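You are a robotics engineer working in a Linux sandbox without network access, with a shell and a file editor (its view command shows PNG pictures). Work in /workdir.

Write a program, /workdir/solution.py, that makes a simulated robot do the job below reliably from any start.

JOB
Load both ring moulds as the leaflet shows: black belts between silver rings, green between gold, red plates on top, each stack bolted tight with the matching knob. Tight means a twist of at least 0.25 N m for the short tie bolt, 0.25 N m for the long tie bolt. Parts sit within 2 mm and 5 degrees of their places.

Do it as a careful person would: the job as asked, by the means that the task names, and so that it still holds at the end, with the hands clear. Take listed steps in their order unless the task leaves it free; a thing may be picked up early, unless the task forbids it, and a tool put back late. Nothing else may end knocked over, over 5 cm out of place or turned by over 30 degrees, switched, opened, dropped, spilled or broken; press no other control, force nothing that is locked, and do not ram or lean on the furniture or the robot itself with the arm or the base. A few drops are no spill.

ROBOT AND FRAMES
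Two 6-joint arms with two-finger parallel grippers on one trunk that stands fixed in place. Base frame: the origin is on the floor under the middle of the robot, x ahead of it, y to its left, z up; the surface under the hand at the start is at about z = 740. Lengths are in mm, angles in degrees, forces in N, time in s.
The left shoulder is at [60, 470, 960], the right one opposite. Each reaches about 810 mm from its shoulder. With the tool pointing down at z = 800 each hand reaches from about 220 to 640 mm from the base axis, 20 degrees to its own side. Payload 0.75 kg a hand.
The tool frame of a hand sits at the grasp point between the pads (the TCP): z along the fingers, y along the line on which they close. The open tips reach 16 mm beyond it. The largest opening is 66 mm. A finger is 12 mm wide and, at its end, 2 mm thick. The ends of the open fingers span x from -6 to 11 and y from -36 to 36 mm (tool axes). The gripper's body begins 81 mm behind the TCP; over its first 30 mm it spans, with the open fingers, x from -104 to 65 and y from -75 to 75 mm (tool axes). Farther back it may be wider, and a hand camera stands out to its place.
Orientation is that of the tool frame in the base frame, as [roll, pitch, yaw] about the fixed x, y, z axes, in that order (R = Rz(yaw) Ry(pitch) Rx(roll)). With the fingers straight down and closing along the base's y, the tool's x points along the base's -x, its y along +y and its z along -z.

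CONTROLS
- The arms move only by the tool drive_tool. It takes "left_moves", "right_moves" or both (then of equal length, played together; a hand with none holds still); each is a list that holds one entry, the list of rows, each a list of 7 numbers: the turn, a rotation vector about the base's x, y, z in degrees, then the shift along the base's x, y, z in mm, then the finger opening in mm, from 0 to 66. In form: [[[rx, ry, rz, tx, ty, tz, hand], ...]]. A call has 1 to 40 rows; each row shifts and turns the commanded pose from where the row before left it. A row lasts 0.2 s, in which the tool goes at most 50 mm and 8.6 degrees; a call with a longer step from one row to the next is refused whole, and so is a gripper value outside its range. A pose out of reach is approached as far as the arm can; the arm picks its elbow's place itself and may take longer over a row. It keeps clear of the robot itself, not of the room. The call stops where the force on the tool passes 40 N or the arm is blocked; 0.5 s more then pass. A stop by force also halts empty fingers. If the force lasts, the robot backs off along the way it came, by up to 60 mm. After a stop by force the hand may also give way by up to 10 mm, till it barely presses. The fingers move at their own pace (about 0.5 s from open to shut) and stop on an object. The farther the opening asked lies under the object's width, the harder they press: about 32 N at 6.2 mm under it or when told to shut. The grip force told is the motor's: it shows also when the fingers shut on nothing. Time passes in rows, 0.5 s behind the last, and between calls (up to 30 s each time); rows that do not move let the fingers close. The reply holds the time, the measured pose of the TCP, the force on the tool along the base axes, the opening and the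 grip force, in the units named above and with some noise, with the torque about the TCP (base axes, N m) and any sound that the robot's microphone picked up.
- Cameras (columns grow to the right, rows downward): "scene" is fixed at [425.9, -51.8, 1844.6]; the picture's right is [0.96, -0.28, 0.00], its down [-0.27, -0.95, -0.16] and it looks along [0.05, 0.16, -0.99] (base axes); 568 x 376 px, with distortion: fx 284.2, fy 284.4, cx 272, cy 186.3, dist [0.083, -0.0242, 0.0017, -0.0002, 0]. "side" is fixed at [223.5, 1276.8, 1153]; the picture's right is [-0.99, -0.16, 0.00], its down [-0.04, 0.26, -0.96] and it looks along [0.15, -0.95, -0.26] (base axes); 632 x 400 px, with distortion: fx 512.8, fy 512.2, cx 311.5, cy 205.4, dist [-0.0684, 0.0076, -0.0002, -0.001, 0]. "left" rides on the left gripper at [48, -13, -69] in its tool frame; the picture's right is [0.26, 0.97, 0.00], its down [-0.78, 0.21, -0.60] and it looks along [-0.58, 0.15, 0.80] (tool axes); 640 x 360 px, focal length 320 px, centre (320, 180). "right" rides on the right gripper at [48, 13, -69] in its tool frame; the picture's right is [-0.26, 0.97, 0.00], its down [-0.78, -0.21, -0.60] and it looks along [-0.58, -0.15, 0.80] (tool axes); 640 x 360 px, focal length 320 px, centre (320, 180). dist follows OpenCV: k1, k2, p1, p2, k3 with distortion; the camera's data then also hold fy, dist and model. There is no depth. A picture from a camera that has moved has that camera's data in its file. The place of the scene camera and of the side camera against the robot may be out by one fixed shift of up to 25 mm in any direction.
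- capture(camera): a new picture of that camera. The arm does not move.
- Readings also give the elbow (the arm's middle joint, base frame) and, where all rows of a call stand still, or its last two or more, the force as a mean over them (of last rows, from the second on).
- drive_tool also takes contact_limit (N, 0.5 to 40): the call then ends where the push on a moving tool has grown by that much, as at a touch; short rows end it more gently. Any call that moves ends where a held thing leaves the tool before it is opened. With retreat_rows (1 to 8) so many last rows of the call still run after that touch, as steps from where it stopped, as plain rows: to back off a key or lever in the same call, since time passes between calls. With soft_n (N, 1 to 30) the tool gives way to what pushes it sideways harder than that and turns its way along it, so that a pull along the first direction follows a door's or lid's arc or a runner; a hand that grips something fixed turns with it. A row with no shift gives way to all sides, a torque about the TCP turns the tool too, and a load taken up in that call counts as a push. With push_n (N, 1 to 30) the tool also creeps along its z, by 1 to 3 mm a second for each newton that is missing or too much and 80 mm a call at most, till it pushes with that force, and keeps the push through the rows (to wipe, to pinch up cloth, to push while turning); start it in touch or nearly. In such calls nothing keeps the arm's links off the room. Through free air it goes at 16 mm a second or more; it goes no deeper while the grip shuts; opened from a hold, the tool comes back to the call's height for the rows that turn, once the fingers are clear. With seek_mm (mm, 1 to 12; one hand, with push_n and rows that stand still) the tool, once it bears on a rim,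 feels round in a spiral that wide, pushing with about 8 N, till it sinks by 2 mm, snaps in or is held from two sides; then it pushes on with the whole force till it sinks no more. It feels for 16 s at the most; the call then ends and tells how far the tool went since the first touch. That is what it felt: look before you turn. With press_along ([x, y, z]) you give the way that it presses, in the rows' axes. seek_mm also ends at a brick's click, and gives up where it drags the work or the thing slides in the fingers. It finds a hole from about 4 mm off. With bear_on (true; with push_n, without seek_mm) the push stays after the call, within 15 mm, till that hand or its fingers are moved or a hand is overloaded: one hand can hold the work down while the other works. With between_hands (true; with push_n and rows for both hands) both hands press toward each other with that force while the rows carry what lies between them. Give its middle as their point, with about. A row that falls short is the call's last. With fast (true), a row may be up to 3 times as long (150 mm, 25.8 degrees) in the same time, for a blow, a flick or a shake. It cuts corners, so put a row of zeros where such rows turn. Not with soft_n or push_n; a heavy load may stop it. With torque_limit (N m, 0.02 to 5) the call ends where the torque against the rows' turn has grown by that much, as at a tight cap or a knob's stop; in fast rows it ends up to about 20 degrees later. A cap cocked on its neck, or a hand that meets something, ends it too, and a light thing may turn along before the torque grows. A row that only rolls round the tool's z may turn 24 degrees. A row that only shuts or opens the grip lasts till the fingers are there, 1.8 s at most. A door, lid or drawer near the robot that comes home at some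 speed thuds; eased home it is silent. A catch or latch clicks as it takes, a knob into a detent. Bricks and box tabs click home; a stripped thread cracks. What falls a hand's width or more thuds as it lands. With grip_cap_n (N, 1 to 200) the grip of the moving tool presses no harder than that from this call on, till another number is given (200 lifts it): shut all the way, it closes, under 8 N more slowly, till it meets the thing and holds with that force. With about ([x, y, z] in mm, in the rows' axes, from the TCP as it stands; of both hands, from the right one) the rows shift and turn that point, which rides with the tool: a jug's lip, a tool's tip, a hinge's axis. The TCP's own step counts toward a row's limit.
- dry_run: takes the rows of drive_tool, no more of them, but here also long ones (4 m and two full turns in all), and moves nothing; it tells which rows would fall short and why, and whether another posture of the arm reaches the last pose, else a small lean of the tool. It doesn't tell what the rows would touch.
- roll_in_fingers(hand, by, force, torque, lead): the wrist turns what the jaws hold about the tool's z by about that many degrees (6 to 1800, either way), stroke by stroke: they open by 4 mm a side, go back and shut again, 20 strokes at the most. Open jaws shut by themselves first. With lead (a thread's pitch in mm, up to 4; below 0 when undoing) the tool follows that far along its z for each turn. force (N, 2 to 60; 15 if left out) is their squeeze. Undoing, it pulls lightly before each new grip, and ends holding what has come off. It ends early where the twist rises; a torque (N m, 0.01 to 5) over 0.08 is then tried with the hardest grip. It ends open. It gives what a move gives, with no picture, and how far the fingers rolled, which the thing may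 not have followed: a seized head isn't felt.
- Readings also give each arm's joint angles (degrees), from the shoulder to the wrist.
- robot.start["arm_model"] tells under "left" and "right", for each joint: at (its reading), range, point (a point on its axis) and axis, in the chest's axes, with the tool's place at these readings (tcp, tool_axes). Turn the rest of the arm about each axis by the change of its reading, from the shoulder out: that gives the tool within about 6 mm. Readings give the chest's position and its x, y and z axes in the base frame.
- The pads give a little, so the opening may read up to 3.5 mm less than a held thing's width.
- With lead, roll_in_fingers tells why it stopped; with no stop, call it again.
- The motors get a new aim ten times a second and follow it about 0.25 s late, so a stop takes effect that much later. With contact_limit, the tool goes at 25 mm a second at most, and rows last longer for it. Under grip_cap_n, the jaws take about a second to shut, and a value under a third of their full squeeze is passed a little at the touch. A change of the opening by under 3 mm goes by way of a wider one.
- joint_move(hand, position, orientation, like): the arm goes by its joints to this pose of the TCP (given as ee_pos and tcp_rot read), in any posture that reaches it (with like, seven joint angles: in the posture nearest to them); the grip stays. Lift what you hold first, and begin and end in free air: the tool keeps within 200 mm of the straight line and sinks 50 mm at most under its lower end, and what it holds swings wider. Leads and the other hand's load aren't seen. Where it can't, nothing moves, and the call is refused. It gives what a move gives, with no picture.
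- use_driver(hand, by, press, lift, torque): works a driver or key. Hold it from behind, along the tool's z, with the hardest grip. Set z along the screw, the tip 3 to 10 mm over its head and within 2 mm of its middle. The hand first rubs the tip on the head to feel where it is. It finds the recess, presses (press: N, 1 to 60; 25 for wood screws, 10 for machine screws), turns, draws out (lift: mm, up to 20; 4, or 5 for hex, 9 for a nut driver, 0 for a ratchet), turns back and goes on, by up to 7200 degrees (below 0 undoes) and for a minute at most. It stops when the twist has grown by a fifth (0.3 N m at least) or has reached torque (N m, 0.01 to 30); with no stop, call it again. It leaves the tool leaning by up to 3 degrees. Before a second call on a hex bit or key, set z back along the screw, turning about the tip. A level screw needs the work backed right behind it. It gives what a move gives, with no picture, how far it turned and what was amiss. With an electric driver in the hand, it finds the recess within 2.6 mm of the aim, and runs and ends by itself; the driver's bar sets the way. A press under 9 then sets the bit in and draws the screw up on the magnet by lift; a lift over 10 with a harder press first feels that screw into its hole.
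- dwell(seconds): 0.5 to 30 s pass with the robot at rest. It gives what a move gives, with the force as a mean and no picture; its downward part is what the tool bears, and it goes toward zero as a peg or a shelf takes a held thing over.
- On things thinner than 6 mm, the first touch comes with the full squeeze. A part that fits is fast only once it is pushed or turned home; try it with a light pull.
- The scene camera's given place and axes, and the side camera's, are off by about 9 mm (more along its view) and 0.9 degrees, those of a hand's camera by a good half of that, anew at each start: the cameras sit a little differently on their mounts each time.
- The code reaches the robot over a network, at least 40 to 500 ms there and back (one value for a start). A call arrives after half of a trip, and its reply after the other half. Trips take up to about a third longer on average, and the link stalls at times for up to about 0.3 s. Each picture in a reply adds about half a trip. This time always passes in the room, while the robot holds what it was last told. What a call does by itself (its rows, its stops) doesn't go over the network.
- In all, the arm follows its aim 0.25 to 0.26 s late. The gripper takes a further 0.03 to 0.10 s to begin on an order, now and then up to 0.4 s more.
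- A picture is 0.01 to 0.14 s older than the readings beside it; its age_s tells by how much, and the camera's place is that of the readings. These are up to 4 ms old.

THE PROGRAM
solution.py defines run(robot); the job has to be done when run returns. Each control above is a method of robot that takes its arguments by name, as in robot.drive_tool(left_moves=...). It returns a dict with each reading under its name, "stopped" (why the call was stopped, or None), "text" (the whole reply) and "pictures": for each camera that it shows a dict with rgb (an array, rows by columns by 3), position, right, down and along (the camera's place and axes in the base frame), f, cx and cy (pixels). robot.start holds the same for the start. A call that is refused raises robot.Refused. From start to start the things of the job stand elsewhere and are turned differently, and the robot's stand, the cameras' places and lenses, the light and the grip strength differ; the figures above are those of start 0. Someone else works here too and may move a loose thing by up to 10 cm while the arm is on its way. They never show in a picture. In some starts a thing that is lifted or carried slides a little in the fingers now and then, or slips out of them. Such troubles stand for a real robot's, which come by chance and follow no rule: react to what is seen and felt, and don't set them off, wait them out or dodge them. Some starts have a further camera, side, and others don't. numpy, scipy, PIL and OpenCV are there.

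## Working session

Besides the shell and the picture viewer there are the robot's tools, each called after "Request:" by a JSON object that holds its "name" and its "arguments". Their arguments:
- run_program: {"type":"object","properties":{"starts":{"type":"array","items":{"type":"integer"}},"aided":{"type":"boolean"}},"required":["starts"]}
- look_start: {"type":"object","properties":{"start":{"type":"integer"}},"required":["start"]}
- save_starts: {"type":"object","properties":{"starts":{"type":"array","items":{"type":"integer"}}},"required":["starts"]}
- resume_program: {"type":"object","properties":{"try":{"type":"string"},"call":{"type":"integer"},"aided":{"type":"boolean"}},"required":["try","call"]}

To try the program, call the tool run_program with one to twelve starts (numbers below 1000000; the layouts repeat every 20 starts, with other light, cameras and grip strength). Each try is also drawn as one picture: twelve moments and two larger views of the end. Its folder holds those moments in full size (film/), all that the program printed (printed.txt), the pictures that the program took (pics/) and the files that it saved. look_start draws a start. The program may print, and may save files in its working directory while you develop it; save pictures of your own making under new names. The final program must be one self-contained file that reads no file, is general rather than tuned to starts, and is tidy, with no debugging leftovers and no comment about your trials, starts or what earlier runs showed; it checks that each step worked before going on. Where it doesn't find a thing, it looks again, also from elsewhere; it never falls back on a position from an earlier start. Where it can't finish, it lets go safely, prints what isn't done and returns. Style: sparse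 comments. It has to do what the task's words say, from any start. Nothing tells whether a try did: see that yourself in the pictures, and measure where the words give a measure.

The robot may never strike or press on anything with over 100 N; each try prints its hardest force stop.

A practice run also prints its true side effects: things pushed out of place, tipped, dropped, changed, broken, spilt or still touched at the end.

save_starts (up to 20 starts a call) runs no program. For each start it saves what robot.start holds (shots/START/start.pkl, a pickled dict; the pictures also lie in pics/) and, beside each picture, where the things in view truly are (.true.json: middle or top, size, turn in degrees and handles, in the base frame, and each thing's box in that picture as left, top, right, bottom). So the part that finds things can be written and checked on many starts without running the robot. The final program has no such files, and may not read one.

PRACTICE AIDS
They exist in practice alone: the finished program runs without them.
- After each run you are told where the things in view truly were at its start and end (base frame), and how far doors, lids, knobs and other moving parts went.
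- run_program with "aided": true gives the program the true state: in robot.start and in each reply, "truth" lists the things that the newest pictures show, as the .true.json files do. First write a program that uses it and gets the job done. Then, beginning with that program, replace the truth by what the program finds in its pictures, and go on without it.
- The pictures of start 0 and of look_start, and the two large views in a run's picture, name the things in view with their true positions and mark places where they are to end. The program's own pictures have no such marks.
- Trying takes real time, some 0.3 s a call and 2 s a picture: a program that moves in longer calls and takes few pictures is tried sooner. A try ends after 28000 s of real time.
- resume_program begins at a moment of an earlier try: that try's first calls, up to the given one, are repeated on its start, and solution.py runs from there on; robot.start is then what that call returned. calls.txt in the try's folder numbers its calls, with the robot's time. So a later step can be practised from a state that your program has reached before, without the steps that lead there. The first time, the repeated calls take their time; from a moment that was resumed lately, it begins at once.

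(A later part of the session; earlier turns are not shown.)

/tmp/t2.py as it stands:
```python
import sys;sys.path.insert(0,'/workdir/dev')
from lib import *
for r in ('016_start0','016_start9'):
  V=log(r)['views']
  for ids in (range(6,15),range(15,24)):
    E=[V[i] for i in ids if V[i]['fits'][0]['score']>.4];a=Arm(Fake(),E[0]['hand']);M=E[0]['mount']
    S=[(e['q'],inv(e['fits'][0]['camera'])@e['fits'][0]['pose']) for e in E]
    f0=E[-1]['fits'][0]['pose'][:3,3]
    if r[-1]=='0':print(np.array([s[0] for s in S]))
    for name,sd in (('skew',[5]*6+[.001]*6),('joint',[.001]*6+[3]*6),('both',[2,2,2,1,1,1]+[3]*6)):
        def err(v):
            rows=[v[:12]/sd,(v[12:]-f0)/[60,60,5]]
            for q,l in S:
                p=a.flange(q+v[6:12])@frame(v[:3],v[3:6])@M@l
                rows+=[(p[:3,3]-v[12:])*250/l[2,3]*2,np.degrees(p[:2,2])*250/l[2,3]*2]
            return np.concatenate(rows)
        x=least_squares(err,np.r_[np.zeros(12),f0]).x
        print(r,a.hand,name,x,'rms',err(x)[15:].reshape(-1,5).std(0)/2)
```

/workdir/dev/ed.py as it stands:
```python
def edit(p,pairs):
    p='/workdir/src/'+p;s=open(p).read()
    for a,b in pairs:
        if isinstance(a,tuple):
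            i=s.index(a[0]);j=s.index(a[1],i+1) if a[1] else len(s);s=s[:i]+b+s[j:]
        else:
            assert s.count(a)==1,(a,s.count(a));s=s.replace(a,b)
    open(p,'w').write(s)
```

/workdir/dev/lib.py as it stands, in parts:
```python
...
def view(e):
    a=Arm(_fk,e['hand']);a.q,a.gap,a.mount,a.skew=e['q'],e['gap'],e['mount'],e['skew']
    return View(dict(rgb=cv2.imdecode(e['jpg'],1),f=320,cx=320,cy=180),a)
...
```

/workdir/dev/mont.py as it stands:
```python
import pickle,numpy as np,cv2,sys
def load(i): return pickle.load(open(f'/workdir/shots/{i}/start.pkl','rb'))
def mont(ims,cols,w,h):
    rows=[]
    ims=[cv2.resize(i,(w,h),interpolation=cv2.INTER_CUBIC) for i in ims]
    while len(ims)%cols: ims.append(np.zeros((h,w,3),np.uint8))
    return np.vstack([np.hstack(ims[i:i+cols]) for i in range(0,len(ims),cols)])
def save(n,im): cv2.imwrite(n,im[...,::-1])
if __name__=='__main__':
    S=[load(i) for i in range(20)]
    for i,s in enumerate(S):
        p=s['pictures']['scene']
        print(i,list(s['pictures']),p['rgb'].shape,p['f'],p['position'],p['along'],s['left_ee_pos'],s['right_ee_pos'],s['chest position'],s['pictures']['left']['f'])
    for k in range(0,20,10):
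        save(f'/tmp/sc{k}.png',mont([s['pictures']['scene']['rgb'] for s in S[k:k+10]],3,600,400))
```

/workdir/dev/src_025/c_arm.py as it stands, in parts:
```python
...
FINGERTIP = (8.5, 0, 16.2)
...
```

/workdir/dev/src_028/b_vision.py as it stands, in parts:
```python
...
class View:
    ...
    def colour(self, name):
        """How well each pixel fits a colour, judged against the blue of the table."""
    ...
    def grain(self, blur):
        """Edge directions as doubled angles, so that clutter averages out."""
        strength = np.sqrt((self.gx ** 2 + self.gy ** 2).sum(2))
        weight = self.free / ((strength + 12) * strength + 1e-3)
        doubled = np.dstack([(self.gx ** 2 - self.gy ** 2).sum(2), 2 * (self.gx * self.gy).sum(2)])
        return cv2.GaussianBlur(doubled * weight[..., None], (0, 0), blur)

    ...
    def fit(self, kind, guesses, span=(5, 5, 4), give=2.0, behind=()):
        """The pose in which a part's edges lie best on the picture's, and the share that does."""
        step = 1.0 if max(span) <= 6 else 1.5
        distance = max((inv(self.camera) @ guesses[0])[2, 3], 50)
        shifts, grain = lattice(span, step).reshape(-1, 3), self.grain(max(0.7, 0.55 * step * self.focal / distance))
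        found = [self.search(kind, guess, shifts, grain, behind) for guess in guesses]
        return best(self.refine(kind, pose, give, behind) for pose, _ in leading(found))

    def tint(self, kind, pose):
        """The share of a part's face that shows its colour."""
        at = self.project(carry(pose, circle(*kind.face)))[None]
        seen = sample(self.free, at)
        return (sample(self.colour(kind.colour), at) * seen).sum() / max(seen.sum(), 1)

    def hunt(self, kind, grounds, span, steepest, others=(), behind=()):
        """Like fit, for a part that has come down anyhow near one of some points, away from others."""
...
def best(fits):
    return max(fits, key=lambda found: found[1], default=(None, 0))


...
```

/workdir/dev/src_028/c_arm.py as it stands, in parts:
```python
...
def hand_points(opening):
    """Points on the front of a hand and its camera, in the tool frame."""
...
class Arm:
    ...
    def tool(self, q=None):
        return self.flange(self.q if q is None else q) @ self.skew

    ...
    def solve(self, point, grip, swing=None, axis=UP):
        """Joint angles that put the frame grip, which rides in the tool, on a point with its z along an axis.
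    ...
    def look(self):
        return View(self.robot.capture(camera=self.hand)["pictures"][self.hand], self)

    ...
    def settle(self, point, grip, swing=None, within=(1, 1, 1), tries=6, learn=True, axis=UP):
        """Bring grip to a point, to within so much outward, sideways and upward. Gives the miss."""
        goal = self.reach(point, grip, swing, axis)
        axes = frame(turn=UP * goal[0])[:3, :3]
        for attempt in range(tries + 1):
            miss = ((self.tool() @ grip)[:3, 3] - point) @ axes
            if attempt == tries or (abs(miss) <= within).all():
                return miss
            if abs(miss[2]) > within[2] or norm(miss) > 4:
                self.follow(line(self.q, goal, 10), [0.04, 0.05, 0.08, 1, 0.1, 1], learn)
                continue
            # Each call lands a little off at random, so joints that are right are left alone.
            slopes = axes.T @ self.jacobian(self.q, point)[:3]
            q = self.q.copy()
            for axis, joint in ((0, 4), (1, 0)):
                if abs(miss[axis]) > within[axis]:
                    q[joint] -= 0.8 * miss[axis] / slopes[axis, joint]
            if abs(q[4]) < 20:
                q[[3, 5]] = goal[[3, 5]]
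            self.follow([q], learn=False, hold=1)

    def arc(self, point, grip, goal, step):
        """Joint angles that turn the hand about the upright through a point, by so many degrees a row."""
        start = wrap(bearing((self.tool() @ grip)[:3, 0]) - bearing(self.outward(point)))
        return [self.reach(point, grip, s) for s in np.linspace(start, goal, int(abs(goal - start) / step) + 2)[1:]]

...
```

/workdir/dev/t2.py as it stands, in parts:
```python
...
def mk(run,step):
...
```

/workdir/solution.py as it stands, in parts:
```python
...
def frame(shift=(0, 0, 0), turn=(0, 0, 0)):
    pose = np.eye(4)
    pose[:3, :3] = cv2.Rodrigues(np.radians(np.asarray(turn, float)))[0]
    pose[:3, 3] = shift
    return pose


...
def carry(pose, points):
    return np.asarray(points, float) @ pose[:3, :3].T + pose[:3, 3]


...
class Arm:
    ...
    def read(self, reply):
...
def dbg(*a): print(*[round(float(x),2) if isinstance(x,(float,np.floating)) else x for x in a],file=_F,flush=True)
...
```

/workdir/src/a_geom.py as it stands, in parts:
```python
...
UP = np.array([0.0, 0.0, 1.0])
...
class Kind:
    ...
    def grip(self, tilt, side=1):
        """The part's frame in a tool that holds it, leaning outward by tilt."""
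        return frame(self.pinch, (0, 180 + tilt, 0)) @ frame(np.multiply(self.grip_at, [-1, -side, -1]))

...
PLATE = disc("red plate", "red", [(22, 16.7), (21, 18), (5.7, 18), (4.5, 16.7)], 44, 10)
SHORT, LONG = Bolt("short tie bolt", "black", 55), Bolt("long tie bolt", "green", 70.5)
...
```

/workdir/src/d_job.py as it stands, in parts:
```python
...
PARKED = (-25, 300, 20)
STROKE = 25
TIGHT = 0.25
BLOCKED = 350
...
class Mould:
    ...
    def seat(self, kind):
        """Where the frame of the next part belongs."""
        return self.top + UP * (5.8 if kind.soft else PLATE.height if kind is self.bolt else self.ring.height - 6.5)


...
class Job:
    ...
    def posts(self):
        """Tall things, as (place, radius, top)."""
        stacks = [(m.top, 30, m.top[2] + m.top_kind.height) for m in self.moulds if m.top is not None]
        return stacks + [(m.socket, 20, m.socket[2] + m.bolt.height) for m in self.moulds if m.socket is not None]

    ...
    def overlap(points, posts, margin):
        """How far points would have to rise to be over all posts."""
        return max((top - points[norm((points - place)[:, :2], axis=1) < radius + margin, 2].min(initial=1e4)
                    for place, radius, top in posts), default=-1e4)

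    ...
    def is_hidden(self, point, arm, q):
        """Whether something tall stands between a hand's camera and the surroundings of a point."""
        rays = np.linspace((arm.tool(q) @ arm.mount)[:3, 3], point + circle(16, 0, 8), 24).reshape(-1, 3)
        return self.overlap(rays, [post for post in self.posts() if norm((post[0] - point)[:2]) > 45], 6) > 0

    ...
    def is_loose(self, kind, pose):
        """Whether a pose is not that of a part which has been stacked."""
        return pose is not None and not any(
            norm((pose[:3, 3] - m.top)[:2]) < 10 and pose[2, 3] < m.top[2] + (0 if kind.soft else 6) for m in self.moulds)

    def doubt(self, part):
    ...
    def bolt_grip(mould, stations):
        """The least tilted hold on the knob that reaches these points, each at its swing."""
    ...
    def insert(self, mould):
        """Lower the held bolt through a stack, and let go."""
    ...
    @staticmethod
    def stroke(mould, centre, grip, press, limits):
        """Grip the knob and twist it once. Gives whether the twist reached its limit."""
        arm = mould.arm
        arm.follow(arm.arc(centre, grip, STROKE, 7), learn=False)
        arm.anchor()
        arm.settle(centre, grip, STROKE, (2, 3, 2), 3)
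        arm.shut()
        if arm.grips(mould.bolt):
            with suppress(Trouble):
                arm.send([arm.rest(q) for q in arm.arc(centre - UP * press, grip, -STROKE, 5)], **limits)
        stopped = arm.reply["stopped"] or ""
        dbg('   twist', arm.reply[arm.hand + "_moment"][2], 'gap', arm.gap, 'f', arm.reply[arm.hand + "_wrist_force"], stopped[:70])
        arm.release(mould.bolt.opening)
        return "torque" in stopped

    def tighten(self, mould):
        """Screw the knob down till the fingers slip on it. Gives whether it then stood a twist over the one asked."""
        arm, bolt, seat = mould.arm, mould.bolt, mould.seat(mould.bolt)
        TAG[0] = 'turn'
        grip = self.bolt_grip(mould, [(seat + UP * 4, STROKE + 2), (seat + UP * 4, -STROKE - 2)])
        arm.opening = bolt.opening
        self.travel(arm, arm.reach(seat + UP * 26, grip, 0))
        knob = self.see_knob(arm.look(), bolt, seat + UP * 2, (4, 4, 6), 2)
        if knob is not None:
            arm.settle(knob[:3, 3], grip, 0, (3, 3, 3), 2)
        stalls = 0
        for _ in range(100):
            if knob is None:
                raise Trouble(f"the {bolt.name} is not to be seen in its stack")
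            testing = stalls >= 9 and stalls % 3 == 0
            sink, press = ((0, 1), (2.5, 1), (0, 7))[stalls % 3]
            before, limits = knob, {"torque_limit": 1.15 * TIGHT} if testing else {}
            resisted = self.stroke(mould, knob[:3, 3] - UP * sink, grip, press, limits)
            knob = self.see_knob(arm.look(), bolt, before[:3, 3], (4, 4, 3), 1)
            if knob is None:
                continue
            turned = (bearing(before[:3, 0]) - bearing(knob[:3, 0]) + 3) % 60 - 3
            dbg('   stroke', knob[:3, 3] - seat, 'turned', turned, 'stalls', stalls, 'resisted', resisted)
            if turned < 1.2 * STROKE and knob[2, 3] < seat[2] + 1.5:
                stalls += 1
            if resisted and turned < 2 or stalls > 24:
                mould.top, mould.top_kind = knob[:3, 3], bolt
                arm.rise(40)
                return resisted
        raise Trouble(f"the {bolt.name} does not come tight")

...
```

```bash
cd /workdir/dev; cat lib.py; cat > t9.py <<'E'
from t2 import *
import lib;lib.dbg=lambda *a:0
Arm.look=lambda s:None
job=mk('029_start103',0);L,R=job.arms;job.parts=[];m=job.moulds[0]
for x,y in ((540,-45),(590,-45),(640,5),(540,-95)):
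    m.foot=np.array([x,y,756.]);m.top=m.foot+UP*50;m.top_kind=PLATE;s=m.seat(SHORT)
    print(x,y,round(norm((m.foot-L.shoulder)[:2])))
    for tilt in range(36,70,4):
        g=SHORT.grip(tilt)
        print('  ',tilt,[None if q is None else q.round().tolist() for q in [L.solve(s+UP*4,g,sw) for sw in (27,18,0,-27)]])
E
python3 t9.py
```

```text
import sys,glob,pickle;sys.path.insert(0,'/workdir/dev')
from mont import load,mont,save
def dbg(*a): print(*a)
TAG=['']
for _f in sorted(glob.glob('/workdir/src/*.py')): exec(compile(open(_f).read(),_f,'exec'))
np.set_printoptions(precision=2,suppress=True,linewidth=200)
class Fake:
    def __init__(s,i=0): s.start=load(i)
    def capture(s,camera): return s.start
def log(r): return pickle.load(open(glob.glob(f'/workdir/runs/{r}')[0]+'/log.pkl','rb'))
_fk=Fake()
def view(e):
    a=Arm(_fk,e['hand']);a.q,a.gap,a.mount,a.skew=e['q'],e['gap'],e['mount'],e['skew']
    return View(dict(rgb=cv2.imdecode(e['jpg'],1),f=320,cx=320,cy=180),a)
def overlay(rgb,sets,text='',sc=1,box=None):
    x0,y0,x1,y1=box or (0,0,640,360)
    im=cv2.resize(rgb[y0:y1,x0:x1],None,fx=sc,fy=sc,interpolation=cv2.INTER_CUBIC if sc>=1 else cv2.INTER_AREA)
    for U,c in zip(sets,[(255,0,255),(0,255,255),(255,255,0),(255,0,0),(0,255,0)]*9):
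        for u in U: cv2.circle(im,tuple(np.clip(np.round((u-[x0,y0]+.5)*sc-.5),-9,9999).astype(int).tolist()),1 if sc>1.5 or len(U)<20 else 0,c,-1)
    im=im[::-1,::-1].copy();cv2.putText(im,text,(3,12),0,.4,(255,255,0),1);return im
def sheet(ims,cols): save('/tmp/a.png',mont(ims,cols,ims[0].shape[1],ims[0].shape[0]))
540 -45 704
   36 [None, [-51.0, 62.0, 35.0, 17.0, 50.0, -29.0], [-47.0, 59.0, 41.0, 0.0, 44.0, -0.0], None]
   40 [[-53.0, 62.0, 36.0, 27.0, 50.0, -45.0], [-51.0, 59.0, 44.0, 21.0, 42.0, -34.0], [-47.0, 56.0, 49.0, 0.0, 35.0, -0.0], [-41.0, 62.0, 37.0, -27.0, 49.0, 45.0]]
   44 [[-53.0, 59.0, 44.0, 34.0, 43.0, -52.0], [-52.0, 56.0, 50.0, 28.0, 35.0, -40.0], [-47.0, 54.0, 55.0, 1.0, 27.0, -1.0], [-41.0, 59.0, 44.0, -34.0, 43.0, 51.0]]
   48 [[-54.0, 58.0, 49.0, 42.0, 39.0, -60.0], [-52.0, 55.0, 55.0, 37.0, 29.0, -49.0], [-47.0, 52.0, 60.0, 1.0, 20.0, -1.0], [-40.0, 57.0, 50.0, -42.0, 38.0, 60.0]]
   52 [[-55.0, 57.0, 54.0, 52.0, 35.0, -69.0], [-52.0, 53.0, 60.0, 48.0, 25.0, -60.0], None, [-40.0, 56.0, 54.0, -52.0, 34.0, 69.0]]
   56 [[-55.0, 56.0, 57.0, 63.0, 33.0, -80.0], [-53.0, 53.0, 63.0, 64.0, 22.0, -76.0], None, [-39.0, 56.0, 58.0, -63.0, 32.0, 80.0]]
   60 [None, None, None, None]
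   64 [None, None, None, None]
   68 [None, None, None, None]
590 -45 739
   36 [None, None, None, None]
   40 [None, None, None, None]
   44 [None, None, [-44.0, 66.0, 31.0, 0.0, 39.0, -0.0], None]
   48 [None, [-49.0, 66.0, 32.0, 27.0, 39.0, -37.0], [-44.0, 62.0, 40.0, 0.0, 30.0, -0.0], None]
   52 [None, [-49.0, 63.0, 40.0, 36.0, 32.0, -46.0], [-44.0, 60.0, 47.0, 1.0, 21.0, -1.0], None]
   56 [[-52.0, 67.0, 35.0, 50.0, 38.0, -64.0], [-49.0, 62.0, 45.0, 47.0, 27.0, -57.0], [-44.0, 59.0, 52.0, 1.0, 13.0, -1.0], [-37.0, 66.0, 36.0, -50.0, 38.0, 64.0]]
   60 [[-52.0, 65.0, 41.0, 60.0, 35.0, -74.0], [-50.0, 61.0, 50.0, 62.0, 23.0, -72.0], None, [-36.0, 65.0, 41.0, -61.0, 35.0, 75.0]]
   64 [None, None, None, None]
   68 [None, None, None, None]
640 5 743
   36 [None, None, None, None]
   40 [None, None, None, None]
   44 [None, None, None, None]
   48 [None, None, [-39.0, 64.0, 37.0, 0.0, 31.0, -0.0], None]
   52 [None, [-44.0, 65.0, 36.0, 34.0, 34.0, -44.0], [-39.0, 61.0, 44.0, 1.0, 23.0, -1.0], None]
   56 [[-46.0, 69.0, 31.0, 48.0, 40.0, -61.0], [-44.0, 63.0, 42.0, 45.0, 28.0, -55.0], [-39.0, 60.0, 49.0, 1.0, 15.0, -1.0], [-31.0, 68.0, 32.0, -48.0, 39.0, 61.0]]
   60 [[-47.0, 67.0, 37.0, 58.0, 36.0, -72.0], [-44.0, 62.0, 47.0, 59.0, 24.0, -69.0], None, [-31.0, 67.0, 38.0, -58.0, 35.0, 72.0]]
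   64 [[-47.0, 66.0, 41.0, 69.0, 34.0, -83.0], [-45.0, 62.0, 50.0, 76.0, 22.0, -86.0], None, [-30.0, 66.0, 42.0, -70.0, 33.0, 83.0]]
   68 [None, None, None, None]
540 -95 741
   36 [None, None, None, None]
   40 [None, None, None, None]
   44 [None, None, None, None]
   48 [None, None, [-50.0, 63.0, 38.0, 0.0, 30.0, -0.0], None]
   52 [None, [-55.0, 64.0, 38.0, 35.0, 33.0, -45.0], [-50.0, 61.0, 45.0, 1.0, 22.0, -1.0], None]
   56 [[-57.0, 68.0, 33.0, 49.0, 39.0, -62.0], [-55.0, 63.0, 44.0, 46.0, 27.0, -56.0], [-50.0, 59.0, 51.0, 1.0, 14.0, -1.0], [-42.0, 67.0, 34.0, -49.0, 38.0, 63.0]]
   60 [[-58.0, 66.0, 39.0, 59.0, 36.0, -73.0], [-55.0, 62.0, 48.0, 60.0, 24.0, -70.0], None, [-42.0, 66.0, 40.0, -59.0, 35.0, 73.0]]
   64 [None, None, None, None]
   68 [None, None, None, None]
```

```bash
cd /workdir/dev; cat > /tmp/e.py <<'E'
import sys;sys.path.insert(0,'/workdir/dev')
from ed import edit
edit('d_job.py',[
("STROKE = 25\n",""),
("def stroke(mould, centre, grip, press, limits):","def stroke(mould, centre, grip, swing, press, limits):"),
("arm.arc(centre, grip, STROKE, 7)","arm.arc(centre, grip, swing, 7)"),
("arm.settle(centre, grip, STROKE, (2, 3, 2), 3)","arm.settle(centre, grip, swing, (2, 3, 2), 3)"),
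("grip, -STROKE, 5)","grip, -swing, 5)"),
("        grip = self.bolt_grip(mould, [(seat + UP * 4, STROKE + 2), (seat + UP * 4, -STROKE - 2)])\n",
 "        swing = np.interp(norm((seat - arm.shoulder)[:2]), [714, 750], [25, 15])\n        grip = self.bolt_grip(mould, [(seat + UP * 4, swing + 2), (seat + UP * 4, -swing - 2)])\n"),
("UP * sink, grip, press, limits)","UP * sink, grip, swing, press, limits)"),
("turned < 1.2 * STROKE","turned < 1.2 * swing"),
])
E
python3 /tmp/e.py; grep -n STROKE ../src/*.py
sed -i 's/    gr=job.bolt_grip(m,\[(s+UP\*4,27),(s+UP\*4,-27)\]);T(.*$/    w=np.interp(norm((s-L.shoulder)[:2]),[714,750],[25,15]);gr=job.bolt_grip(m,[(s+UP*4,w+2),(s+UP*4,-w-2)]);T("turn",lambda:[L.reach(s-UP*2.5,gr,w),L.reach(s-UP*7,gr,-w),L.reach(s,gr,0),L.reach(s+UP*26,gr,0),round(lean(gr,-UP))][-1])/' t8.py; sed -i 's/for x,y in ((540,-45),/for x,y in ((540,-45),(555,-45),(570,-45),/' t8.py; python3 t8.py
```

```text
540 -45 704 views 9 tilt 36 black silver red insp ins40 turn42
555 -45 714 views 9 tilt 38 black silver red insp ins44 turn46
570 -45 725 views 9 tilt 42 black silver red insp ins46 turn48
590 5 705 views 9 tilt 36 black silver red insp ins40 turn44
590 -45 739 views 9 tilt 48 black silver red insp ins50 turn52
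640 55 713 views 9 tilt 38 black silver red insp ins42 turn46
640 5 743 views 9 tilt 52 black silver red insp ins52 turn54
540 -95 741 views 9 tilt 50 black silver red insp ins50 turn52
390 105 492 views 9 tilt 24 black silver red insp ins20 turn20
440 155 494 views 9 tilt 24 black silver red insp ins20 turn20
```

```bash
cd /workdir; cat > dev/final.py <<'E'
import glob,re,ast,builtins
parts=[]
for f in sorted(glob.glob('/workdir/src/*.py')):
    L=[l for l in open(f).read().split('\n') if 'dbg(' not in l and 'TAG[0]' not in l]
    parts.append('\n'.join(L).strip('\n'))
s='\n\n\n'.join(parts)+'\n'
open('/workdir/solution.py','w').write(s)
t=ast.parse(s)
names=[n.id for n in ast.walk(t) if isinstance(n,ast.Name) and isinstance(n.ctx,ast.Load)]+[n.attr for n in ast.walk(t) if isinstance(n,ast.Attribute) and isinstance(n.ctx,ast.Load)]
defs=[n.name for n in ast.walk(t) if isinstance(n,(ast.FunctionDef,ast.ClassDef))]+[n.id for n in ast.walk(t) if isinstance(n,ast.Name) and isinstance(n.ctx,ast.Store)]+[n.attr for n in ast.walk(t) if isinstance(n,ast.Attribute) and isinstance(n.ctx,ast.Store)]+[(a.asname or a.name) for n in ast.walk(t) if isinstance(n,(ast.Import,ast.ImportFrom)) for a in n.names]
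print('unused',set(defs)-set(names))
args=[a.arg for n in ast.walk(t) if isinstance(n,ast.arguments) for a in n.args+[x for x in (n.vararg,n.kwarg) if x]]
print('undefined',{n.id for n in ast.walk(t) if isinstance(n,ast.Name)}-set(defs)-set(args)-set(dir(builtins)))
for fn in ast.walk(t):
    if isinstance(fn,ast.FunctionDef):
        ld={n.id for n in ast.walk(fn) if isinstance(n,ast.Name) and isinstance(n.ctx,ast.Load)}
        st={n.id for n in ast.walk(fn) if isinstance(n,ast.Name) and isinstance(n.ctx,ast.Store)}|{a.arg for a in fn.args.args}
        if st-ld-{'_'}: print('local unused',fn.name,st-ld-{'_'})
print(len(s.split('\n')),'lines; long:',[(i+1,len(l)) for i,l in enumerate(s.split('\n')) if len(l)>120])
E
python3 dev/final.py; awk 'length>120{print NR": "$0}' solution.py
```

```text
unused {'_', 'run'}
undefined {'trouble'}
local unused falls {'self'}
1450 lines; long: [(400, 121), (808, 124), (929, 122), (949, 122), (1026, 123), (1212, 123), (1311, 122)]
400:             grain, haze = self.grain(1.4 * scale), cv2.blur(self.colour(kind.colour) * self.free, (int(60 * scale),) * 2)
808:             if not self.is_hidden(point, arm, q) and self.overlap(carry(arm.tool(q), hand_points(66)), self.posts(), 0) < 0:
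929:                 fits = view.hunt(side, [ground, ground + UP * 11], 80, 180, others, stacks), view.hunt(side, tops, 24, 37)
949:             norm((pose[:3, 3] - m.top)[:2]) < 10 and pose[2, 3] < m.top[2] + (0 if kind.soft else 6) for m in self.moulds)
1026:             slid = [arm.tool() @ frame(FINGERTIP, (0, a, 0)) @ inv(frame(FINGERTIP)) @ arm.grip for a in range(-28, 29, 7)]
1212:             pose, score = best((p, s) for p, s in fits if s and -2.5 < p[2, 3] - seat[2] < 14 and view.tint(kind, p) > 0.5)
1311:         pose, score = arm.look().fit(bolt, [part.pose @ frame(turn=UP * turn) for turn in range(0, 60, 10)], (9, 9, 7), 5)
```

```bash
cd /workdir/dev; cat > /tmp/e.py <<'E'
import sys;sys.path.insert(0,'/workdir/dev')
from ed import edit
edit('b_vision.py',[
("            grain, haze = self.grain(1.4 * scale), cv2.blur(self.colour(kind.colour) * self.free, (int(60 * scale),) * 2)\n",
 "            grain = self.grain(1.4 * scale)\n            haze = cv2.blur(self.colour(kind.colour) * self.free, (int(60 * scale),) * 2)\n")])
edit('c_arm.py',[
("""            for axis, joint in ((0, 4), (1, 0)):
                if abs(miss[axis]) > within[axis]:
                    q[joint] -= 0.8 * miss[axis] / slopes[axis, joint]
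""","""            for way, joint in ((0, 4), (1, 0)):
                if abs(miss[way]) > within[way]:
                    q[joint] -= 0.8 * miss[way] / slopes[way, joint]
""")])
edit('d_job.py',[
("            if not self.is_hidden(point, arm, q) and self.overlap(carry(arm.tool(q), hand_points(66)), self.posts(), 0) < 0:\n",
 "            clear = self.overlap(carry(arm.tool(q), hand_points(66)), self.posts(), 0) < 0\n            if clear and not self.is_hidden(point, arm, q):\n"),
("                fits = view.hunt(side, [ground, ground + UP * 11], 80, 180, others, stacks), view.hunt(side, tops, 24, 37)\n",
 "                fits = [view.hunt(side, [ground, ground + UP * 11], 80, 180, others, stacks),\n                        view.hunt(side, tops, 24, 37)]\n"),
("""        return pose is not None and not any(
            norm((pose[:3, 3] - m.top)[:2]) < 10 and pose[2, 3] < m.top[2] + (0 if kind.soft else 6) for m in self.moulds)
""","""        rise = 0 if kind.soft else 6
        return pose is not None and not any(norm((pose[:3, 3] - m.top)[:2]) < 10 and pose[2, 3] < m.top[2] + rise
                                            for m in self.moulds)
"""),
("            slid = [arm.tool() @ frame(FINGERTIP, (0, a, 0)) @ inv(frame(FINGERTIP)) @ arm.grip for a in range(-28, 29, 7)]\n",
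 "            slid = [arm.tool() @ frame(FINGERTIP, (0, turn, 0)) @ inv(frame(FINGERTIP)) @ arm.grip\n                    for turn in range(-28, 29, 7)]\n"),
("            pose, score = best((p, s) for p, s in fits if s and -2.5 < p[2, 3] - seat[2] < 14 and view.tint(kind, p) > 0.5)\n",
 "            pose, score = best((p, s) for p, s in fits\n                               if s and -2.5 < p[2, 3] - seat[2] < 14 and view.tint(kind, p) > 0.5)\n"),
("        pose, score = arm.look().fit(bolt, [part.pose @ frame(turn=UP * turn) for turn in range(0, 60, 10)], (9, 9, 7), 5)\n",
 "        guesses = [part.pose @ frame(turn=UP * turn) for turn in range(0, 60, 10)]\n        pose, score = arm.look().fit(bolt, guesses, (9, 9, 7), 5)\n"),
])
E
python3 /tmp/e.py; cd ..; python3 - <<'E'
p='/workdir/dev/final.py';s=open(p).read()
s=s.replace("open('/workdir/solution.py','w')","s=s.replace('            except Trouble as trouble:','            except Trouble:')\nopen('/workdir/solution.py','w')")
open(p,'w').write(s)
E
python3 dev/final.py; grep -n "trouble" solution.py; grep -n "#" solution.py
```

```text
unused {'run', '_'}
undefined {'trouble'}
local unused falls {'self'}
1457 lines; long: []
1151:        """Get the working hand clear after a trouble. Gives the place where it lost what it held."""
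1454:    except (Trouble, robot.Refused) as trouble:
1456:        print(f"Stopped: {trouble}. Not done:", ", ".join(f"{k.name} on the {m.ring.colour} mould" for m, k in steps))
23:# ---------------------------------------------------------------- geometry
74:# ---------------------------------------------------------------- the parts
199:# ---------------------------------------------------------------- vision
201:# Points of a finger in the tool frame; y counts outward from the pad.
461:# ---------------------------------------------------------------- the arms
662:            # Each call lands a little off at random, so joints that are right are left alone.
692:# ---------------------------------------------------------------- the job
740:    # ---- moving about
819:    # ---- finding things
959:    # ---- handling loose parts
1164:    # ---- stacking
1260:    # ---- bolting
```

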